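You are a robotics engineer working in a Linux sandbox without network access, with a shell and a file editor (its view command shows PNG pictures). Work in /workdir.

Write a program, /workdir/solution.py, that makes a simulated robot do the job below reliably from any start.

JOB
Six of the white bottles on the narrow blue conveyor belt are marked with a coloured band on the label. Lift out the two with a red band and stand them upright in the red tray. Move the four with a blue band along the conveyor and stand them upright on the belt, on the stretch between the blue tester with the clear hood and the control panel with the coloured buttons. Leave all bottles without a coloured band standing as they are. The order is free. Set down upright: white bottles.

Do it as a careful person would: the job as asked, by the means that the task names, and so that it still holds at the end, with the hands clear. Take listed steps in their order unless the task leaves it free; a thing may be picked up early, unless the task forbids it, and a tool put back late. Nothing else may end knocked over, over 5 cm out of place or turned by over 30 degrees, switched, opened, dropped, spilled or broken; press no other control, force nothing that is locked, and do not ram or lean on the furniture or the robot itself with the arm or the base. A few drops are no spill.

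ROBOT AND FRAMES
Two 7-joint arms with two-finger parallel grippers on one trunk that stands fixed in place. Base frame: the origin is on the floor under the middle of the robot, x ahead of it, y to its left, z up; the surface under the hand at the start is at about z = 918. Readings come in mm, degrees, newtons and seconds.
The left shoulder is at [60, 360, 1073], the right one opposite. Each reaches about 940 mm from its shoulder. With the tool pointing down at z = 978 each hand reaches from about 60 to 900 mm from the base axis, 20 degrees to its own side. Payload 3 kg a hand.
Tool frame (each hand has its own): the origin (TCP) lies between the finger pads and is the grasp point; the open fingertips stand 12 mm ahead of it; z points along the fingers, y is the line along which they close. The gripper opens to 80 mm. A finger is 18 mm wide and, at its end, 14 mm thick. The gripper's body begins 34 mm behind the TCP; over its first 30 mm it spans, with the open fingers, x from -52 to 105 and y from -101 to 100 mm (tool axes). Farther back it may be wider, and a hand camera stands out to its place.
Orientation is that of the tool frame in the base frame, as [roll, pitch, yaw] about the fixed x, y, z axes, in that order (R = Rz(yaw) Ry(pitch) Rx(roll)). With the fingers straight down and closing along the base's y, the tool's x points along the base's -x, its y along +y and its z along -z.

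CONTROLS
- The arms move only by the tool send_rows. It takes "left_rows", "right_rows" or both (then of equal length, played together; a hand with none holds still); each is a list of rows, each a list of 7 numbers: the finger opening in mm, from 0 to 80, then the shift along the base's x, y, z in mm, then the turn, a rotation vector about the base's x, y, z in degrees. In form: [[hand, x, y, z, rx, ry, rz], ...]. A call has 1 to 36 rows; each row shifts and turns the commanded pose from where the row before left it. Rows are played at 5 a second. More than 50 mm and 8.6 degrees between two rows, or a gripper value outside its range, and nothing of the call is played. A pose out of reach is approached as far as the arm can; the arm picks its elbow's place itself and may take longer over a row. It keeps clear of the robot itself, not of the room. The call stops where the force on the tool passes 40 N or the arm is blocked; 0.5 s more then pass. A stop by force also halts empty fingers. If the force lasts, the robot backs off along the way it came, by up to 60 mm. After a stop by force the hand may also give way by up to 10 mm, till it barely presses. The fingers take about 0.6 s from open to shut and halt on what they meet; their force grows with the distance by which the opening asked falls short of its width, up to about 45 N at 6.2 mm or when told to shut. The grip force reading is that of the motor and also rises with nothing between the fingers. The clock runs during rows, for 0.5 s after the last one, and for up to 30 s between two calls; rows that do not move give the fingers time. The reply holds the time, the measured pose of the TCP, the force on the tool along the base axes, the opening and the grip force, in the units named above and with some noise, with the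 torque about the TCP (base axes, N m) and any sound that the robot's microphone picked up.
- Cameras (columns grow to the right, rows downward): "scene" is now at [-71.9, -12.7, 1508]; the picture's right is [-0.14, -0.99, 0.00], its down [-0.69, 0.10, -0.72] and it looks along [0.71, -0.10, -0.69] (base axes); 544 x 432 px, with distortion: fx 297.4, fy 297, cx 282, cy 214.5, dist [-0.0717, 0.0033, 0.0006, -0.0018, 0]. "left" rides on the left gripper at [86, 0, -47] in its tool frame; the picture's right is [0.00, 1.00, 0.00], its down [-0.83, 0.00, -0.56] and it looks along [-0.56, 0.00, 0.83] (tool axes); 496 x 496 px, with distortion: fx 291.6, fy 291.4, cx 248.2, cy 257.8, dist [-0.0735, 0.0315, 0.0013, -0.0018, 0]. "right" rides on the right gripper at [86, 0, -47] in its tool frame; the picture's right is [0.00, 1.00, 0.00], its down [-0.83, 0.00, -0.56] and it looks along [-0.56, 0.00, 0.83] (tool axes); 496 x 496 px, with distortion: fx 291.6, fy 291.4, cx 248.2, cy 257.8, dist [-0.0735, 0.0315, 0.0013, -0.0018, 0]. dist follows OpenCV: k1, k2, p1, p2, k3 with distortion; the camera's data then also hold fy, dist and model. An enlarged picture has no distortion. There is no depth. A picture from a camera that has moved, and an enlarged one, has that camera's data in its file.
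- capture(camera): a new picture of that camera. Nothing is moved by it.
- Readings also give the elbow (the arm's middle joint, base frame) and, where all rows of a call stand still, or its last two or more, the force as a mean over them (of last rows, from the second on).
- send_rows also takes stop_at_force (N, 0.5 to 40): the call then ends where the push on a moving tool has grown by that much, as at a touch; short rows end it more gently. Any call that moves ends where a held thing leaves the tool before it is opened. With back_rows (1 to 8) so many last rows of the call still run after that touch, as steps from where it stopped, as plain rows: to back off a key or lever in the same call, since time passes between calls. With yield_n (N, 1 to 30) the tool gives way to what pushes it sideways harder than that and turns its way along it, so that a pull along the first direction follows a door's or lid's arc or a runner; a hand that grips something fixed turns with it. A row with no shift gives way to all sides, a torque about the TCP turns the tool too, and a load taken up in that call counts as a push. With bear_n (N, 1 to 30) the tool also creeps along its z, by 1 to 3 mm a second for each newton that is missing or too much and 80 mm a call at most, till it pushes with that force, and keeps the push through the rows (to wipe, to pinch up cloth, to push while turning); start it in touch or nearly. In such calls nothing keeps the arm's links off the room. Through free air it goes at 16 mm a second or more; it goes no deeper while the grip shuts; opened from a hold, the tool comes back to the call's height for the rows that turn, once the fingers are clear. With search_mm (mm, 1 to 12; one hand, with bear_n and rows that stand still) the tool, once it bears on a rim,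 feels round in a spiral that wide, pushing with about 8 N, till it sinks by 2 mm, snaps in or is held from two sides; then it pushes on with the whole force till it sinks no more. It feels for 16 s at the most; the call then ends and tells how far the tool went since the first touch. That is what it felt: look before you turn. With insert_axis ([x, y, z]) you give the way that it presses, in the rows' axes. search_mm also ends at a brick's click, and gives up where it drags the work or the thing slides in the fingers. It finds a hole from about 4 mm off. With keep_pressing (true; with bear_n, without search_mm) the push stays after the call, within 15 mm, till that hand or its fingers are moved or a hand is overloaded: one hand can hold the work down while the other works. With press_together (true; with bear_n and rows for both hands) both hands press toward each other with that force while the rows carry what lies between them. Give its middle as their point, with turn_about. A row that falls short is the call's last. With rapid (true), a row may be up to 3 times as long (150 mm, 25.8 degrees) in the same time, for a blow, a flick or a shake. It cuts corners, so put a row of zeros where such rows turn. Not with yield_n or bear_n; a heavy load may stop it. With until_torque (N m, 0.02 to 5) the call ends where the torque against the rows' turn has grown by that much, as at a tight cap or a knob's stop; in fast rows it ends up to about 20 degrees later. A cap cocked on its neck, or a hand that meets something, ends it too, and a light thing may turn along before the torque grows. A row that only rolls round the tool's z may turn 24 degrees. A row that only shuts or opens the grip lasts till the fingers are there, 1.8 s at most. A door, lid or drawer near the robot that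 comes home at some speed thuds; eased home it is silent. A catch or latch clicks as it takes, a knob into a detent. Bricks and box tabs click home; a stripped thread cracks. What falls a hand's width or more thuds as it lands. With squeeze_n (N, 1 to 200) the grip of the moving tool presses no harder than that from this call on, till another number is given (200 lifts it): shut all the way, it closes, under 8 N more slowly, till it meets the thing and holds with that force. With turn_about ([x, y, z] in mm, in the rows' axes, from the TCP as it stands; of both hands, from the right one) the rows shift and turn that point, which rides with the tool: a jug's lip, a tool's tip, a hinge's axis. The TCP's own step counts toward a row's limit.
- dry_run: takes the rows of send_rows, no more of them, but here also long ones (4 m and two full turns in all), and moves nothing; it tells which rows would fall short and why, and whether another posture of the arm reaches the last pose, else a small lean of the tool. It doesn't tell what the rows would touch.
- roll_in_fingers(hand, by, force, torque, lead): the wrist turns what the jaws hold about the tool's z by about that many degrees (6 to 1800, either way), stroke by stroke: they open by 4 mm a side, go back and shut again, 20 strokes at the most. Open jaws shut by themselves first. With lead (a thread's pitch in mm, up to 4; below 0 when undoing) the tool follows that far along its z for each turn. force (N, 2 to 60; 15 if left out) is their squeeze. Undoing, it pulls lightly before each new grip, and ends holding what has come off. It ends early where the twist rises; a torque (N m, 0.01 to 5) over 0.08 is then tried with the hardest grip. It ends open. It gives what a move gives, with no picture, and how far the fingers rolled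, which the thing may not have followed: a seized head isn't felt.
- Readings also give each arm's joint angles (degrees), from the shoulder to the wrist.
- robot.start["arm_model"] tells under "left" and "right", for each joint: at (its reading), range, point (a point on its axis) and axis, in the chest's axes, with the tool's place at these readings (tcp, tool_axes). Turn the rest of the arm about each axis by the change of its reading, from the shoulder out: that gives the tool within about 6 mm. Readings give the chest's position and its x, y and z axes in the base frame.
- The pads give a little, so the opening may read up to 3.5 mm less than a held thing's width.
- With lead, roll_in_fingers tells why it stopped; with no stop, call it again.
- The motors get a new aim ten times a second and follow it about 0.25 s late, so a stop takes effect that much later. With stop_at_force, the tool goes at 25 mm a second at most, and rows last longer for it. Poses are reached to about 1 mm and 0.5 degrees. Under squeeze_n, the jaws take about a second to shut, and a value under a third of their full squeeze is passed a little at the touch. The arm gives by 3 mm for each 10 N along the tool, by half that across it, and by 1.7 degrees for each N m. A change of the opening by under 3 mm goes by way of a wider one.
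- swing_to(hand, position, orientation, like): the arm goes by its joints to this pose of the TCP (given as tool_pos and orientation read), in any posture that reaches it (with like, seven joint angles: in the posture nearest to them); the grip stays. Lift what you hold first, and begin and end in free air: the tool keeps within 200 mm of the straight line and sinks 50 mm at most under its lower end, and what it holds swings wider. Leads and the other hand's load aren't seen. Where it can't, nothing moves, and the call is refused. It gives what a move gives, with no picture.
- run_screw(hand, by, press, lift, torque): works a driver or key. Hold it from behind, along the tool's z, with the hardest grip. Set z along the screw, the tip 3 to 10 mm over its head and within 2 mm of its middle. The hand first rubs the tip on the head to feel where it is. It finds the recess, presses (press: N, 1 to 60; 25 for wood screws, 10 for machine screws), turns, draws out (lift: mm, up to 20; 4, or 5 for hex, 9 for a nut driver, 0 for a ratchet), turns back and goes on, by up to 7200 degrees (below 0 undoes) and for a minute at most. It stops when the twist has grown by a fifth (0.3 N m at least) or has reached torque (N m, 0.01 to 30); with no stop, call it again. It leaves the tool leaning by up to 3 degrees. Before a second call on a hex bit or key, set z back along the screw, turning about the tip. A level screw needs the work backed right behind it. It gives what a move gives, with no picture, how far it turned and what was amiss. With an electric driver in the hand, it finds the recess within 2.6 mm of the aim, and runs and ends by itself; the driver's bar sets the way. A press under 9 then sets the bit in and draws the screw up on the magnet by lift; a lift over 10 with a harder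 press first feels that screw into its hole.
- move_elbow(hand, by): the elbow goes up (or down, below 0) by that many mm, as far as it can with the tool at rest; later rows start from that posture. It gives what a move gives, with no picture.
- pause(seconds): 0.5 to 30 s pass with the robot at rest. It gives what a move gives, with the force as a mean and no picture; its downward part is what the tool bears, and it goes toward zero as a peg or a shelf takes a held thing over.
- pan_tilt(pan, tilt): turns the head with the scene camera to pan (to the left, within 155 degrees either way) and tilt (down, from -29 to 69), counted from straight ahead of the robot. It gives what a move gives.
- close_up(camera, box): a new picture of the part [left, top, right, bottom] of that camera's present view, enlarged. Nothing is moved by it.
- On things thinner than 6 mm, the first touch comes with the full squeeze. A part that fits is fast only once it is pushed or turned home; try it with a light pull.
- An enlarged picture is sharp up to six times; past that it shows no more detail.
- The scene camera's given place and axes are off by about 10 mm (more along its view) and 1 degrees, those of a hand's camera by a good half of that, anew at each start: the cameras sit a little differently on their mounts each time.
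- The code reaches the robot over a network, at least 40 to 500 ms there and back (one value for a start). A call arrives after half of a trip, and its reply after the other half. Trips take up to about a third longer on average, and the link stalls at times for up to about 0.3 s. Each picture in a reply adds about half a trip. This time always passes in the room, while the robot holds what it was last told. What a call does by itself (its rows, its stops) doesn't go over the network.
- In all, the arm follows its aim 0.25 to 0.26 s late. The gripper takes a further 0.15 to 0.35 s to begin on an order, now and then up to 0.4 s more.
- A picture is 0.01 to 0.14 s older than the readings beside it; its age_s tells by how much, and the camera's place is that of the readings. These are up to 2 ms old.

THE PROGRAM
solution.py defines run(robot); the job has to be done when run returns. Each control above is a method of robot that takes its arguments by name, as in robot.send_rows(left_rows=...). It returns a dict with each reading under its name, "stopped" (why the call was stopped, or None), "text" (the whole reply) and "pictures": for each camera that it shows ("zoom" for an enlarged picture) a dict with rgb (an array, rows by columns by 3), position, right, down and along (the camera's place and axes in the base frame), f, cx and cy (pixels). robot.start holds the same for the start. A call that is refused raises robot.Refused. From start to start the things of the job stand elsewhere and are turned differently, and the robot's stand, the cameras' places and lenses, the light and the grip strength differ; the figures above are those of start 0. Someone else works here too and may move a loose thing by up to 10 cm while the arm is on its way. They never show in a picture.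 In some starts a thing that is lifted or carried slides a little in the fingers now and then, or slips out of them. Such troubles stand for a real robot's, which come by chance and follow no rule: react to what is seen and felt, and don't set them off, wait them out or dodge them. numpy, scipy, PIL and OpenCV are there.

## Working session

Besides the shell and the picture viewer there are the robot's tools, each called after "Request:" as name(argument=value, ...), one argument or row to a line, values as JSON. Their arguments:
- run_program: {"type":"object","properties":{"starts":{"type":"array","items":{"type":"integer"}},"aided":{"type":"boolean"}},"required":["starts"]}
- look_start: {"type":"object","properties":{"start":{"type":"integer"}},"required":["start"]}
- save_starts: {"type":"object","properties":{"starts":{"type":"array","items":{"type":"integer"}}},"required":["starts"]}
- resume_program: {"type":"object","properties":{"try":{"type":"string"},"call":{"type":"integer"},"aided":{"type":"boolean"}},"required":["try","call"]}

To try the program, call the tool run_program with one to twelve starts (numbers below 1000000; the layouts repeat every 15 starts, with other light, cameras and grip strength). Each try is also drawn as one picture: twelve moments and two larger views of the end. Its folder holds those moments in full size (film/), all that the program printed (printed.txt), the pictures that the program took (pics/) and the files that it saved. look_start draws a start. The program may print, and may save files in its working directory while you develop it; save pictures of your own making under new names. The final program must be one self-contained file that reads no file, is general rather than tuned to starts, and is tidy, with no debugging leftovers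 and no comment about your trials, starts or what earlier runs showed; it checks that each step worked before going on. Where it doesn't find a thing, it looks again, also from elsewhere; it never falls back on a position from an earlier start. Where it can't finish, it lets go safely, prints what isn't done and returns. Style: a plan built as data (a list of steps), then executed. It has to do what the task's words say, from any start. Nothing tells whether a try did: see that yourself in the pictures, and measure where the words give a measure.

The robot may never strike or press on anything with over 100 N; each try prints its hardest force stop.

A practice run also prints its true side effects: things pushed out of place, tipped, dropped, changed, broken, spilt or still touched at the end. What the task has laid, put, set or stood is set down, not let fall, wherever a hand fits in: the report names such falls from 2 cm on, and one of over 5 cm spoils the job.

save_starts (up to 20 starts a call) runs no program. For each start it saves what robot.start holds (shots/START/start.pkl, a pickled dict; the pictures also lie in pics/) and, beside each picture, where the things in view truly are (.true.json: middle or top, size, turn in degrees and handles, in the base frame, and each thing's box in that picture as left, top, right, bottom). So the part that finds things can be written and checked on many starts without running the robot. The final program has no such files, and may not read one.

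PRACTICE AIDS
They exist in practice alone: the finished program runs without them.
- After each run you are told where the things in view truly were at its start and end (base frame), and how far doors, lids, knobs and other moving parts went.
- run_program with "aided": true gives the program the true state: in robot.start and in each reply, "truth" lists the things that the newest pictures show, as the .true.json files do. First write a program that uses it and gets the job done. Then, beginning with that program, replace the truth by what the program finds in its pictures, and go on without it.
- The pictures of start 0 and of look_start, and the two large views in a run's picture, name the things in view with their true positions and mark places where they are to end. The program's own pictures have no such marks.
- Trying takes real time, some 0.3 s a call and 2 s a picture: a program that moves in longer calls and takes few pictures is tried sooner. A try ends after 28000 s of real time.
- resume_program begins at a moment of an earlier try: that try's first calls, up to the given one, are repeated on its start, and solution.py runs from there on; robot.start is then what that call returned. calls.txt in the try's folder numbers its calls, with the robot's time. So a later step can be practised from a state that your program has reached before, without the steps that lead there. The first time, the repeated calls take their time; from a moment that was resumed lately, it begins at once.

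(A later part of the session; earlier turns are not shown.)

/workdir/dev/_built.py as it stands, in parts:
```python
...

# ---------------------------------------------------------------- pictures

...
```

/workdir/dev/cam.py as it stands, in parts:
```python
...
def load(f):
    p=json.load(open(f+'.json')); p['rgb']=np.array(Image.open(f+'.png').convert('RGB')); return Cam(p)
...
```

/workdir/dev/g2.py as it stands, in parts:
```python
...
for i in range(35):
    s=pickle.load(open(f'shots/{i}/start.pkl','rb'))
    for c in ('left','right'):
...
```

View /workdir/dev/a.png

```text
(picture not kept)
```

```bash
cd /workdir; mkdir -p src; cat > src/p1_head.py <<'EOF'
"""Sort the banded bottles: red ones into the red tray, blue ones onto the belt's free stretch.

The cameras build a map of bottles, belt, tester, panel and tray. From the map a plan (a list of
steps) is made and executed. Every step is checked; when one fails, the robot looks again and
plans anew. Lengths are in mm, angles in degrees, places in the base frame.
"""
from collections import namedtuple
from dataclasses import dataclass, field

import cv2
import numpy as np
from scipy import ndimage, sparse
from scipy.optimize import least_squares
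from scipy.sparse.csgraph import dijkstra
from scipy.spatial.transform import Rotation, Slerp

WANTED = {"red": 2, "blue": 4}

# Heights of the surfaces, and the bottle's measures above its foot.
BENCH_Z, BELT_Z, TRAY_Z = 918.0, 920.0, 921.0
BODY_R, CAP_R = 17.5, 14.0
BAND_H, SHOULDER_H, CAP_H, TOP_H = 31.0, 76.0, 88.5, 96.0
TRAY_HALF, TRAY_RIM_Z = np.array([100.0, 70.0]), 953.0
BELT_HALF = 29.0

# The part of the room that is mapped: lower corner and size.
AREA_MIN, AREA_SIZE = np.array([80.0, -760.0]), (1100, 1520)

UP = np.array([0.0, 0.0, 1.0])


class Trouble(Exception):
    """A step did not work out; the robot has to look again."""


def unit(angle):
    return np.stack([np.cos(np.radians(angle)), np.sin(np.radians(angle))], -1)


def heading(vector):
    return np.degrees(np.arctan2(vector[..., 1], vector[..., 0]))


def at_height(xy, z):
    xy = np.asarray(xy, float)
    return np.concatenate([xy[..., :2], np.broadcast_to(np.asarray(z, float)[..., None], xy.shape[:-1] + (1,))], -1)


def distance(a, b):
    return np.linalg.norm(np.asarray(a)[..., :2] - np.asarray(b)[..., :2], axis=-1)


def grid(*axes):
    return np.stack(np.meshgrid(*axes, indexing="ij"), -1)


def area_grid(step):
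    return AREA_MIN + grid(np.arange(0, AREA_SIZE[0], step), np.arange(0, AREA_SIZE[1], step))


EOF
cat > src/p2_view.py <<'EOF'
# ---------------------------------------------------------------- pictures

class View:
    """One picture with its camera. `mount` is the camera's shared, still changing correction."""

    def __init__(self, picture, mount, hidden_by=()):
        self.mount = mount
        self.given_position = np.array(picture["position"], float)
        self.given_axes = Rotation.from_matrix([picture[k] for k in ("right", "down", "along")]).as_matrix()
        self.focal = np.array([picture["f"], picture.get("fy", picture["f"])])
        self.centre = np.array([picture["cx"], picture["cy"]])
        self.lens = np.array(picture.get("dist", np.zeros(5)), float)
        self.size = np.array(picture["rgb"].shape[1::-1])
        self.hidden_by = hidden_by
        self.bright, red, green = balance(picture["rgb"])
        self.tint = red
        self.gold = np.minimum(red, green) - np.maximum(np.abs(red - green) - 0.15, 0)
        self.red = np.minimum(red, red - green)
        self.blue = np.minimum(-red, -green)
        self.green = np.minimum(green, green - red)
        self.caps = []

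    @property
    def position(self):
        return self.given_position + self.mount[3:] @ self.given_axes

    @property
    def axes(self):
        return Rotation.from_rotvec(self.mount[:3], degrees=True).as_matrix() @ self.given_axes

    def project(self, points):
        local = (np.asarray(points, float) - self.position) @ self.axes.T
        depth = np.maximum(local[..., 2], 1.0)
        x, y = np.clip(local[..., 0] / depth, -1.4, 1.4), np.clip(local[..., 1] / depth, -1.4, 1.4)
        k1, k2, p1, p2, k3 = self.lens
        r2 = x * x + y * y
        radial = 1 + r2 * (k1 + r2 * (k2 + r2 * k3))
        bent = [x * radial + 2 * p1 * x * y + p2 * (r2 + 2 * x * x),
                y * radial + 2 * p2 * x * y + p1 * (r2 + 2 * y * y)]
        return np.stack(bent, -1) * self.focal + self.centre

    def locate(self, pixel, z):
        """The point at height z that a pixel shows."""
        flat = cv2.undistortPoints(((pixel - self.centre) / self.focal).reshape(1, 1, 2), np.eye(3), self.lens)
        ray = np.append(flat.ravel(), 1.0) @ self.axes
        return self.position + ray * (z - self.position[2]) / ray[2]

    def scale(self, point):
        """Pixels for each mm at a point."""
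        return self.focal[0] / max((point - self.position) @ self.axes[2], 1.0)

    def open_mask(self):
        """Where the picture shows the room, not the robot's own fingers or their load."""
        mask = np.ones(self.size[::-1], np.float32)
        for corners in self.hidden_by:
            cv2.fillConvexPoly(mask, cv2.convexHull(self.project(corners).astype(np.int32)), 0)
        return mask

    def read(self, image, points):
        return pixels(image, self.project(points))

    def shows(self, points):
        return self.read(self.open_mask(), points) > 0.99


def pixels(image, where):
    return ndimage.map_coordinates(image, [where[..., 1], where[..., 0]], order=1, cval=0.0)


def balance(rgb):
    """Brightness, and the log ratios of red and of green to blue, each against grey of that brightness."""
    smooth = cv2.GaussianBlur(rgb.astype(np.float32), (0, 0), 0.7) + 12
    level = smooth[..., 1]
    ratios = np.log(smooth[..., :2] / smooth[..., 2:])
    some_level, some = level[::3, ::3].ravel(), ratios[::3, ::3].reshape(-1, 2)
    grey = (some_level > 70) & (np.abs(some + [0.12, 0.06]) < [0.3, 0.16]).all(1)
    if grey.sum() > 200:
        shade = np.stack([np.ones_like(some_level), 1 - some_level / 267], -1)[grey]
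        weight = np.ones(len(shade))
        for _ in range(6):
            root = np.sqrt(weight)[:, None]
            cast = np.linalg.lstsq(shade * root, some[grey] * root, rcond=None)[0]
            weight = 1 / (1 + (np.linalg.norm(some[grey] - shade @ cast, axis=1) / 0.04) ** 2)
        ratios = ratios - cast[0] - (1 - np.maximum(level, 110) / 267)[..., None] * cast[1]
    ratios = ratios.astype(np.float32)
    return (level - 12) / max(np.percentile(level - 12, 60), 40), ratios[..., 0], ratios[..., 1]


def ramp(values, low, high):
    return np.clip((values - low) / (high - low), 0, 1)


def side_points(view, xy, floor, heights, radius=BODY_R):
    """Points on a standing bottle's side that faces the camera, one row for each height."""
    around = xy + radius * unit(heading(view.position[:2] - xy) + np.linspace(-45, 45, 9))
    return np.array([at_height(around, floor + h) for h in heights])


def cap_outline(view, middle):
    """Evenly spaced pixels on a standing cap's outline, and their outward normals."""
    ring = at_height(unit(np.arange(0, 360, 10)), 0.0)
    rims = np.vstack([middle + ring * r + UP * h for r, h in ((CAP_R, -7.5), (CAP_R, 5.5), (CAP_R - 1.5, 7.3))])
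    hull = cv2.convexHull(view.project(rims).astype(np.float32)).reshape(-1, 2)
    hull = np.vstack([hull, hull[:1]])
    run = np.r_[0, np.cumsum(np.linalg.norm(np.diff(hull, axis=0), axis=1))]
    even = np.linspace(0, run[-1], 40, endpoint=False)
    outline = np.stack([np.interp(even, run, hull[:, k]) for k in (0, 1)], -1)
    normals = (np.roll(outline, -1, 0) - np.roll(outline, 1, 0))[:, ::-1] * [1, -1]
    normals /= np.linalg.norm(normals, axis=1, keepdims=True) + 1e-9
    return outline, normals * np.sign(((outline - outline.mean(0)) * normals).sum())


def fit_cap(view, gold, visible, middle):
    """Moves a cap's outline onto the edge of the gold patch. Gives its middle and the share that fits."""
    for span in (8.0, 5.0, 3.0, 3.0):
        outline, normals = cap_outline(view, middle)
        scale = view.scale(middle)
        offsets = np.linspace(-span, span, 41) * scale
        probes = outline[:, None] + normals[:, None] * offsets[:, None]
        profile = pixels(gold, probes)
        fall = -ndimage.gaussian_filter1d(profile, 2, axis=1, order=1, mode="nearest")
        edge = offsets[fall.argmax(1)]
        strength = ramp(profile[:, :20].max(1) - profile[:, 20:].min(1), 0.2, 0.6)
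        strength *= (np.abs(edge) < offsets[-1]) * (pixels(visible, probes[:, 20]) > 0.99)
        weight = strength
        for _ in range(5):
            stiffness = normals.T @ (normals * weight[:, None]) + 0.05 * np.eye(2)
            shift = np.linalg.solve(stiffness, normals.T @ (weight * edge))
            miss = (edge - normals @ shift) / max(scale, 0.8)
            weight = strength / (1 + (miss / (0.25 * span)) ** 2)
        middle = view.locate(view.project(middle) + shift, middle[2])
    return middle, float(np.mean(strength * (np.abs(miss) < 1.5)))


Cap = namedtuple("Cap", "pixel fit")


def find_caps(view, least_scale=0.55):
    """Finds the gold caps of standing bottles and keeps them in view.caps."""
    gold, visible = ramp(view.gold, 0.03, 0.17) * ramp(view.bright, 0.3, 0.5), view.open_mask()
    places = at_height(area_grid(2.5), BELT_Z + CAP_H)
    plan = view.read(gold * visible, places).astype(np.float32)
    blob = cv2.GaussianBlur(plan, (0, 0), 3.0) - cv2.GaussianBlur(plan, (0, 0), 8.0)
    found = []
    for middle in places[(blob == ndimage.maximum_filter(blob, 7)) & (blob > 0.15)]:
        sight = view.position - middle
        if view.scale(middle) < least_scale or sight[2] < 0.38 * np.linalg.norm(sight):
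            continue
        middle, fit = fit_cap(view, gold, visible, middle)
        outline, _ = cap_outline(view, middle)
        inside = view.project(middle) + (outline - view.project(middle)) * np.array([0.35, 0.7])[:, None, None]
        if fit > 0.5 and pixels(gold, inside).mean() > 0.55 and has_shoulder(view, middle):
            found.append((fit, middle))
    kept = []
    for fit, middle in sorted(found, key=lambda cap: -cap[0]):
        if all(distance(middle, other) > 25 for _, other in kept):
            kept.append((fit, middle))
    view.caps = [Cap(view.project(middle), fit) for fit, middle in kept]


def has_shoulder(view, middle):
    """Whether dark glass shows under a cap, as far as the view can tell."""
    if distance(view.position, middle) < 0.25 * (view.position - middle)[2]:
        return True
    glass = side_points(view, middle[:2], middle[2] - CAP_H, (69, 71), BODY_R - 1)
    seen = view.shows(glass)
    return seen.sum() < 4 or np.percentile(view.read(view.bright, glass)[seen], 25) < 0.5


def calibrate(views, mount):
    """Corrects a hand camera's mount so that its views agree on where the caps are."""
    for gate in (22.0, 8.0):
        sightings = [(view, cap.pixel, view.locate(cap.pixel, BELT_Z + CAP_H))
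                     for view in views for cap in view.caps if cap.fit > 0.6]
        tracks = []
        for sighting in sorted(sightings, key=lambda s: -s[0].scale(s[2])):
            near = [t for t in tracks if distance(t[0][2], sighting[2]) < gate]
            near[0].append(sighting) if near else tracks.append([sighting])
        tracks = [t for t in tracks if len(t) > 1]
        if sum(len(t) - 1 for t in tracks) < 6:
            return False

        def misses(correction):
            mount[:] = correction
            spread = [correction / [1.5, 1.5, 1.5, 15, 15, 15]]
            for track in tracks:
                places = np.array([view.locate(pixel, BELT_Z + CAP_H)[:2] for view, pixel, _ in track])
                trust = np.array([[min(view.scale(place), 1.5) ** 1.5] for view, _, place in track])
                spread.append(((places - (places * trust ** 2).sum(0) / (trust ** 2).sum()) * trust).ravel())
            return np.concatenate(spread)

        solved = least_squares(misses, mount.copy(), loss="soft_l1", f_scale=0.7, diff_step=None, x_scale=[1, 1, 1, 5, 5, 5])
        left_over = misses(solved.x)[6:]
    return np.median(np.abs(left_over)) < 0.8


EOF
cat > dev/lib.py <<'EOF'
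import glob, types, sys, json, pickle, numpy as np
np.set_printoptions(suppress=True, precision=2, linewidth=170)
def build():
    src=''.join(open(f).read() for f in sorted(glob.glob('/workdir/src/p*.py')))
    m=types.ModuleType('S'); sys.modules['S']=m; open('/workdir/dev/_built.py','w').write(src)
    exec(compile(src,'/workdir/dev/_built.py','exec'),m.__dict__); return m
def truth(i):
    seen={}
    for c in ['scene','left','right']:
        for t in json.load(open(f'/workdir/shots/{i%15}/pics/000_{c}.true.json'))['things']:
            p=t.get('centre',t.get('top')); seen[(t['name'],tuple(p))]=t
    X0,Y0,_=[p for (n,p) in seen if n.startswith('belt')][0]
    B=[(p[0],p[1],'red' if n[0]=='r' else 'blue') for (n,p) in seen if n.endswith('bottle') and n[0] in 'rs']
    B+=[(X0+2,Y0+v,None) for v in [417,552]+list(range(642,1200,45))]
    B+=[(X0-720+x,Y0+330+y,None) for x,y in [(554,318),(615,318),(496,321),(616,400),(496,478),(497,401),(554,482),(555,402),(616,481)]]
    tray=[(p[0],p[1],t['yaw']) for (n,p),t in seen.items() if 'tray' in n][0]
    return dict(X0=X0,Y0=Y0,B=B,tray=tray)
def picture(f):
    from PIL import Image
    p=json.load(open(f+'.json')); p['rgb']=np.array(Image.open(f+'.png').convert('RGB')); return p
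EOF
cat > dev/t1.py <<'EOF'
import sys,time; sys.path.insert(0,'dev')
from lib import *; S=build(); import cv2
from PIL import Image
tiles=[]
for i in range(35):
    s=pickle.load(open(f'shots/{i}/start.pkl','rb')); T=truth(i); B=np.array([b[:2] for b in T['B']])
    o=[]
    for c in ('left','right'):
        t=time.time(); v=S.View(s['pictures'][c],np.zeros(6)); S.find_caps(v); t=time.time()-t
        P=np.array([v.locate(k.pixel,1008.5)[:2] for k in v.caps]).reshape(-1,2)
        d=np.linalg.norm(P[:,None]-B[None],axis=2).min(1)
        o.append(f'{c} n={len(P)} false={P[d>24].round().tolist()} fit={np.median([k.fit for k in v.caps]+[.7]):.2f} t={t:.1f}')
        if c=='left' and i in (3,8,14,15,16,19,22,24):
            im=s['pictures'][c]['rgb'].copy()
            for k in v.caps: cv2.circle(im,tuple(k.pixel.round().astype(int).tolist()),3,(255,0,0),-1); cv2.putText(im,'%d'%(k.fit*100),tuple((k.pixel+[-8,22]).astype(int).tolist()),0,0.35,(255,255,0),1)
            tiles.append(im)
    print(i,*o)
Image.fromarray(np.vstack([np.hstack(tiles[:4]),np.hstack(tiles[4:])])).save('dev/a.png')
EOF
python3 dev/t1.py
```

```text
0 left n=15 false=[] fit=0.93 t=0.6 right n=3 false=[] fit=0.71 t=0.3
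1 left n=16 false=[] fit=1.00 t=0.5 right n=2 false=[] fit=0.95 t=0.2
2 left n=18 false=[] fit=0.94 t=0.5 right n=2 false=[] fit=0.94 t=0.3
3 left n=16 false=[] fit=0.81 t=0.5 right n=1 false=[] fit=0.74 t=0.3
4 left n=20 false=[] fit=0.96 t=0.4 right n=1 false=[] fit=0.85 t=0.2
5 left n=18 false=[] fit=0.92 t=0.4 right n=1 false=[] fit=0.83 t=0.3
6 left n=16 false=[] fit=0.92 t=0.4 right n=3 false=[] fit=0.79 t=0.2
7 left n=12 false=[] fit=0.85 t=0.5 right n=1 false=[] fit=0.68 t=0.3
8 left n=12 false=[] fit=0.92 t=0.4 right n=4 false=[] fit=0.75 t=0.3
9 left n=18 false=[] fit=0.90 t=0.4 right n=0 false=[] fit=0.70 t=0.2
10 left n=13 false=[] fit=0.95 t=0.3 right n=4 false=[] fit=0.96 t=0.2
11 left n=17 false=[] fit=0.81 t=0.5 right n=1 false=[] fit=0.80 t=0.2
12 left n=21 false=[] fit=0.99 t=0.5 right n=3 false=[] fit=0.66 t=0.2
13 left n=20 false=[] fit=0.90 t=0.5 right n=2 false=[] fit=0.70 t=0.2
14 left n=21 false=[] fit=0.82 t=0.4 right n=1 false=[] fit=0.68 t=0.2
15 left n=16 false=[] fit=0.91 t=0.4 right n=2 false=[] fit=0.70 t=0.2
16 left n=20 false=[] fit=0.84 t=0.3 right n=3 false=[] fit=0.75 t=0.3
17 left n=19 false=[] fit=0.71 t=0.4 right n=3 false=[] fit=0.82 t=0.2
18 left n=20 false=[] fit=0.89 t=0.4 right n=5 false=[] fit=0.87 t=0.2
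19 left n=16 false=[] fit=0.91 t=0.3 right n=2 false=[] fit=0.92 t=0.1
20 left n=20 false=[] fit=0.93 t=0.2 right n=1 false=[] fit=0.77 t=0.1
21 left n=17 false=[] fit=0.87 t=0.2 right n=4 false=[] fit=0.83 t=0.1
22 left n=15 false=[] fit=0.90 t=0.2 right n=3 false=[] fit=0.76 t=0.1
23 left n=16 false=[] fit=0.88 t=0.2 right n=3 false=[] fit=0.81 t=0.1
24 left n=16 false=[] fit=0.99 t=0.2 right n=1 false=[] fit=0.71 t=0.1
25 left n=17 false=[] fit=0.95 t=0.2 right n=1 false=[] fit=0.66 t=0.1
26 left n=11 false=[] fit=0.99 t=0.2 right n=4 false=[] fit=0.85 t=0.2
27 left n=12 false=[] fit=0.85 t=0.2 right n=5 false=[] fit=0.84 t=0.1
28 left n=18 false=[] fit=0.90 t=0.3 right n=5 false=[] fit=0.83 t=0.3
29 left n=15 false=[] fit=0.96 t=0.4 right n=1 false=[] fit=0.77 t=0.2
30 left n=12 false=[] fit=0.95 t=0.4 right n=1 false=[] fit=0.72 t=0.2
31 left n=21 false=[] fit=0.96 t=0.4 right n=3 false=[] fit=0.96 t=0.1
32 left n=11 false=[] fit=0.98 t=0.3 right n=2 false=[] fit=0.77 t=0.2
33 left n=8 false=[[739.0, 309.0], [742.0, 348.0], [744.0, 389.0], [741.0, 145.0], [742.0, 265.0], [740.0, 187.0]] fit=0.65 t=0.4 right n=1 false=[] fit=0.67 t=0.2
34 left n=23 false=[] fit=0.95 t=0.4 right n=1 false=[] fit=0.83 t=0.1
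```

View /workdir/dev/a.png

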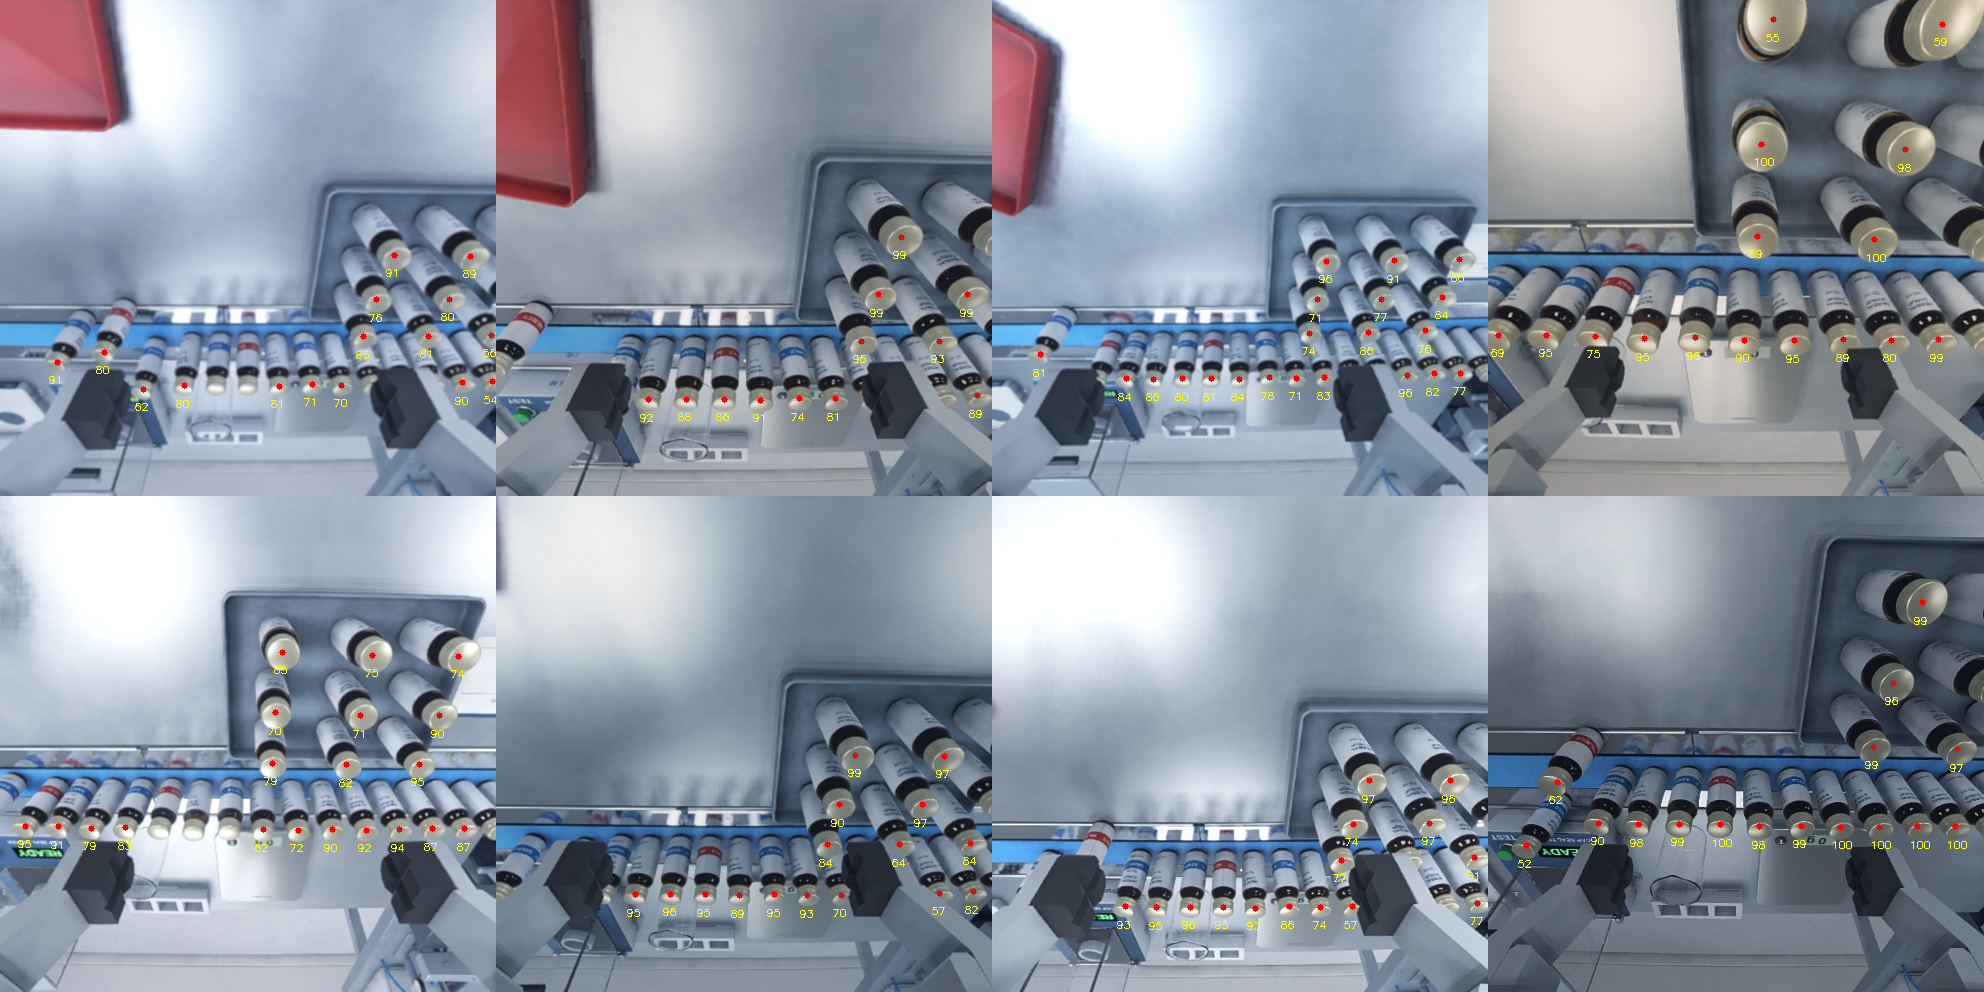

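```bash
cd /workdir; cat > dev/t2.py <<'EOF'
import sys,time; sys.path.insert(0,'dev')
from lib import *; S=build(); import cv2
from PIL import Image
rows=[]
for i,(x,y) in ((16,(100,290)),(3,(160,350)),(14,(100,340)),(33,(100,350))):
    s=pickle.load(open(f'shots/{i}/start.pkl','rb')); p=s['pictures']['left']
    v=S.View(p,np.zeros(6)); lev=cv2.GaussianBlur(p['rgb'][...,1].astype(np.float32),(0,0),0.7)
    g=v.gold; g2=g/np.clip((262-lev)/95,0.28,1)
    t=[p['rgb']]+[np.dstack([(S.ramp(q,0.03,0.17)*255).astype(np.uint8)]*3) for q in (g,g2)]
    rows.append(np.hstack([cv2.resize(a[y:y+80,x:x+200],None,fx=3,fy=3,interpolation=cv2.INTER_CUBIC) for a in t]))
Image.fromarray(np.vstack(rows)).save('dev/a.png')
EOF
python3 dev/t2.py
```

```text
(no output)
```

View /workdir/dev/a.png

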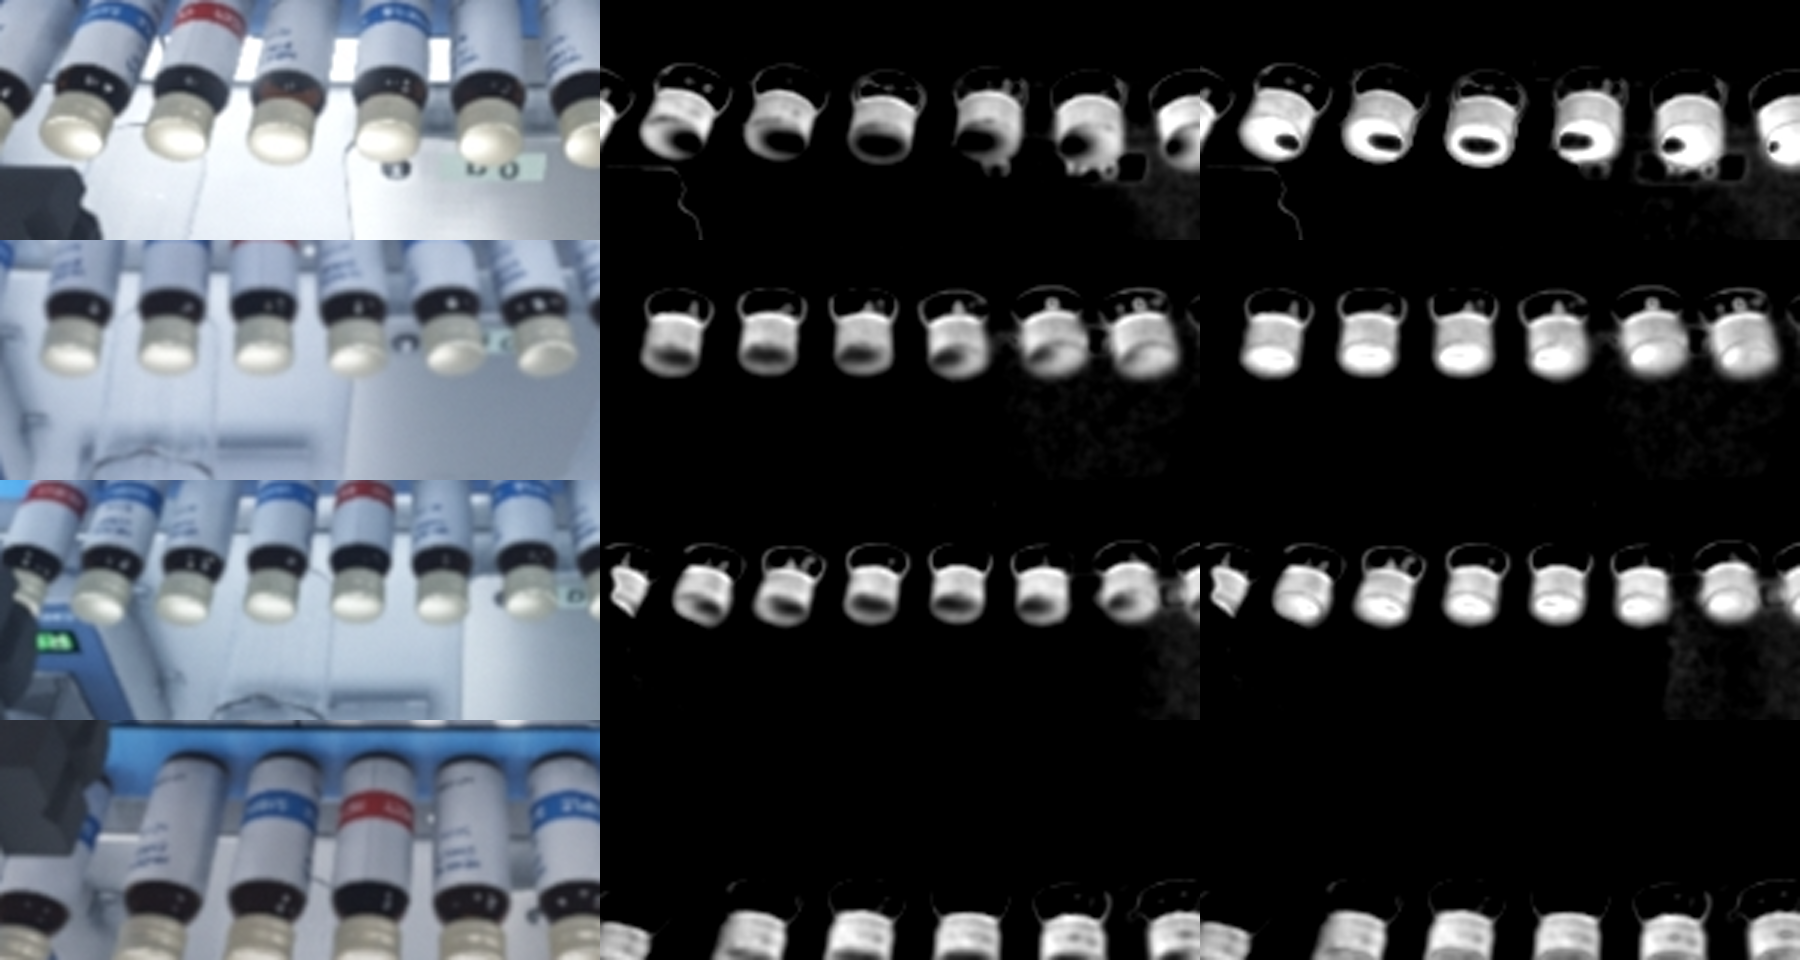

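```bash
cd /workdir; python3 - <<'EOF'
import re
p='src/p2_view.py'; s=open(p).read()
s=s.replace("""        self.bright, red, green = balance(picture["rgb"])
        self.tint = red
        self.gold = np.minimum(red, green) - np.maximum(np.abs(red - green) - 0.15, 0)
""","""        level, red, green = balance(picture["rgb"])
        self.bright = level / max(np.percentile(level, 60), 40)
        self.gold = goldness(level, red, green) * ramp(self.bright, 0.3, 0.5)
""")
s=s.replace("""    return (level - 12) / max(np.percentile(level - 12, 60), 40), ratios[..., 0], ratios[..., 1]
""","""    return level - 12, ratios[..., 0], ratios[..., 1]


def goldness(level, red, green):
    \"\"\"0 to 1. Colour fades toward white, so bright pixels count more and glints within gold are filled.\"\"\"
    yellow = np.minimum(red, green) - np.maximum(np.abs(red - green) - 0.15, 0)
    gold = ramp(yellow / np.clip((262 - level) / 95, 0.28, 1), 0.03, 0.17)
    return np.where(ndimage.binary_fill_holes(gold > 0.5) & (level > 215), 1, gold).astype(np.float32)
""")
s=s.replace("gold, visible = ramp(view.gold, 0.03, 0.17) * ramp(view.bright, 0.3, 0.5), view.open_mask()","gold, visible = view.gold, view.open_mask()")
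open(p,'w').write(s)
EOF
cat > dev/t3.py <<'EOF'
import sys,time; sys.path.insert(0,'dev')
from lib import *; S=build(); import cv2
from scipy.spatial.transform import Rotation as Rot
from scipy import ndimage as ndi
from scipy.optimize import least_squares
log=pickle.load(open('runs/004_start0/log.pkl','rb')); print(list(log[0].keys()))
for r in log[:8]:
    if 'right_tool_pos' in r:
        p=r['pictures']['right']; R=Rot.from_euler('xyz',r['right_orientation'],degrees=True); print(R.inv().apply(p['position']-np.array(r['right_tool_pos'])))
for i in range(35):
    s=pickle.load(open(f'shots/{i}/start.pkl','rb')); T=truth(i); B=np.array([[*b[:2],1008.5+(2 if b[0]<T['X0']-90 else 0 if abs(b[0]-T['X0'])<20 else -2)] for b in T['B']])
    off=[Rot.from_euler('xyz',s[c+'_orientation'],degrees=True).inv().apply(s['pictures'][c]['position']-np.array(s[c+'_tool_pos'])) for c in ('left','right')]
    m=np.zeros(6); v=S.View(s['pictures']['left'],m); S.find_caps(v)
    px=np.array([k.pixel for k in v.caps if k.fit>0.7])
    best=None
    for dx in (-15,0,15):
      for dy in (-15,0,15):
        m[:]=[0,0,0,dx,dy,0]
        for it in range(3):
            j=np.linalg.norm(v.project(B)[None]-px[:,None],axis=2).argmin(1)
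            def f(x): m[:]=x; return np.r_[(v.project(B[j])-px).ravel(), x/[2,2,2,20,20,20]]
            r=least_squares(f,m.copy(),loss='soft_l1',f_scale=.5); m[:]=r.x
        if best is None or r.cost<best.cost: best=r
    m[:]=best.x
    print(i,off[0],off[1],len(v.caps),m,np.median(np.abs(best.fun)).round(2))
EOF
python3 dev/t3.py
```

```text
['stopped', 'text', 'taken', 'truth', 'pictures']
0 [ 85.3   0.  -47.9] [ 86.5  -0.  -46.7] 16 [-0.6  -0.2   0.85  1.08 -0.56 -0.72] 0.15
1 [ 86.1   0.3 -47.7] [ 85.5  -0.1 -46.8] 16 [-0.09 -0.26  0.26 -2.72  1.09  2.52] 0.16
2 [ 85.7   0.4 -47.8] [ 85.7  -0.6 -46.9] 18 [-0.38 -0.14  0.58  0.46 -3.38 -6.91] 0.12
3 [ 85.8   0.2 -48.1] [ 86.2   0.2 -46.7] 18 [ 0.24 -0.09  0.09 -2.29 -0.81  4.15] 0.21
4 [ 86.2   0.3 -47.7] [ 85.2  -0.2 -46.8] 20 [-0.24  0.16  0.19 -0.01 -1.    0.84] 0.1
5 [ 85.6   0.1 -47.6] [ 86.2  -0.1 -46.6] 18 [-0.2  -0.36  0.1  -1.41 -2.37  0.89] 0.15
6 [ 85.7   0.4 -48. ] [ 86.1  -0.3 -46.8] 16 [-0.47 -0.06  0.32 -3.63  2.69  3.76] 0.14
7 [ 86.    0.  -47.8] [ 85.4   0.5 -46.6] 13 [-0.47 -0.22  0.02 -2.91  3.76  4.71] 0.16
8 [ 85.6  -0.1 -48. ] [ 86.2   0.4 -47.1] 12 [-0.43 -0.47  0.04 -2.3  -0.31  1.04] 0.11
9 [ 85.6  -0.4 -48.3] [ 86.2   0.3 -46.6] 18 [-0.3  -0.53  0.11  0.61 -0.22  7.85] 0.15
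10 [ 85.6   0.  -48. ] [ 85.7  -0.3 -46.7] 13 [ 0.19 -0.45 -0.33 -0.96  2.53 11.41] 0.12
11 [ 86.1  -0.3 -47.6] [ 85.2   0.2 -46.8] 17 [ 0.18  0.06  0.02 -0.94 -0.14 10.25] 0.15
12 [ 85.9   0.2 -47.9] [ 85.5  -0.4 -46.2] 21 [-0.27  0.01  0.55 -3.23 -4.48 -6.17] 0.18
13 [ 85.7   0.1 -47.6] [ 86.1  -0.3 -47. ] 23 [-0.02  0.25 -0.2   0.4  -3.43  1.02] 0.2
14 [ 85.8  -0.2 -47.9] [ 85.7   0.5 -46.5] 21 [-0.19 -0.41 -0.47  6.44 -1.02 -0.61] 0.22
15 [ 85.7   0.2 -47.8] [ 85.4   0.1 -47.1] 16 [-0.17 -0.26  0.58  0.21  2.95 -5.48] 0.21
16 [ 85.6   0.1 -47.8] [ 85.8   0.2 -47. ] 23 [-0.18 -0.09  0.36 -3.24  7.58  7.3 ] 0.2
17 [ 86.   -0.1 -47.8] [ 85.3   0.2 -46.7] 21 [-0.61 -0.23  0.12  7.6  10.56 12.65] 0.24
18 [ 85.8  -0.2 -48. ] [ 86.3   0.4 -46.4] 22 [ 0.51 -0.26 -0.08 -0.31 -0.19  3.26] 0.18
19 [ 86.    0.5 -47.4] [ 85.5  -0.2 -46.8] 16 [ 0.7  -0.4   0.23  5.47  2.78  1.61] 0.19
20 [ 85.9  -0.4 -47.9] [ 85.5   0.6 -46.7] 20 [-0.09 -0.43 -0.58  3.11  2.9   4.41] 0.14
21 [ 85.5   0.3 -48.1] [ 86.1  -0.3 -46.7] 18 [ 0.01 -0.33  0.3   5.18  0.28 -0.09] 0.18
22 [ 85.4  -0.1 -47.8] [ 86.2  -0.  -46.7] 15 [-0.21 -0.1  -0.13  4.48  1.94  6.34] 0.2
23 [ 85.8  -0.2 -48. ] [ 85.5   0.4 -46.5] 19 [ 0.19  0.09  0.25  1.31  3.7  -3.12] 0.14
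24 [ 85.6  -0.3 -47.7] [ 86.2  -0.1 -47. ] 16 [-0.07 -0.21  0.68 -2.93  1.26 -7.11] 0.19
25 [ 86.3  -0.5 -47.9] [ 85.5   0.4 -46.5] 17 [-0.43  0.23 -0.33 -0.83 -0.24  2.39] 0.12
26 [ 85.9  -0.3 -47.7] [ 86.    0.3 -46.8] 11 [ 0.17 -0.14  0.05 -1.46  1.57 -3.61] 0.13
27 [ 85.8  -0.2 -47.6] [ 85.7   0.5 -46.7] 12 [-0.01 -0.26 -0.23 -6.89  1.25 -9.58] 0.15
28 [ 86.1   0.1 -47.8] [ 85.2   0.1 -46.6] 18 [ 0.14 -0.59  0.29  3.04  1.42 -6.08] 0.24
29 [ 86.2   0.1 -48.1] [ 85.4   0.2 -46.8] 15 [-0.11  0.02 -0.01  0.26  2.85 -9.36] 0.13
30 [ 85.5  -0.1 -48. ] [ 85.9   0.  -46.8] 14 [-0.22 -0.07  0.31  2.66  5.41 -2.06] 0.12
31 [ 85.5  -0.  -47.6] [ 85.9  -0.1 -46.7] 21 [ 0.17  0.18  0.08 -1.98  1.41 -5.23] 0.12
32 [ 85.4  -0.2 -47.6] [ 85.8   0.1 -46.8] 11 [ 0.1   0.28  0.25  2.26  3.51 -5.77] 0.16
33 [ 85.4  -0.  -48.1] [ 86.1  -0.3 -46.6] 9 [  0.46  -0.41  -0.04   1.43   2.91 -13.8 ] 0.03
34 [ 85.7   0.1 -48. ] [ 86.2   0.3 -46.8] 23 [ 0.12 -0.19  0.09 -9.98  4.12  7.  ] 0.15
```

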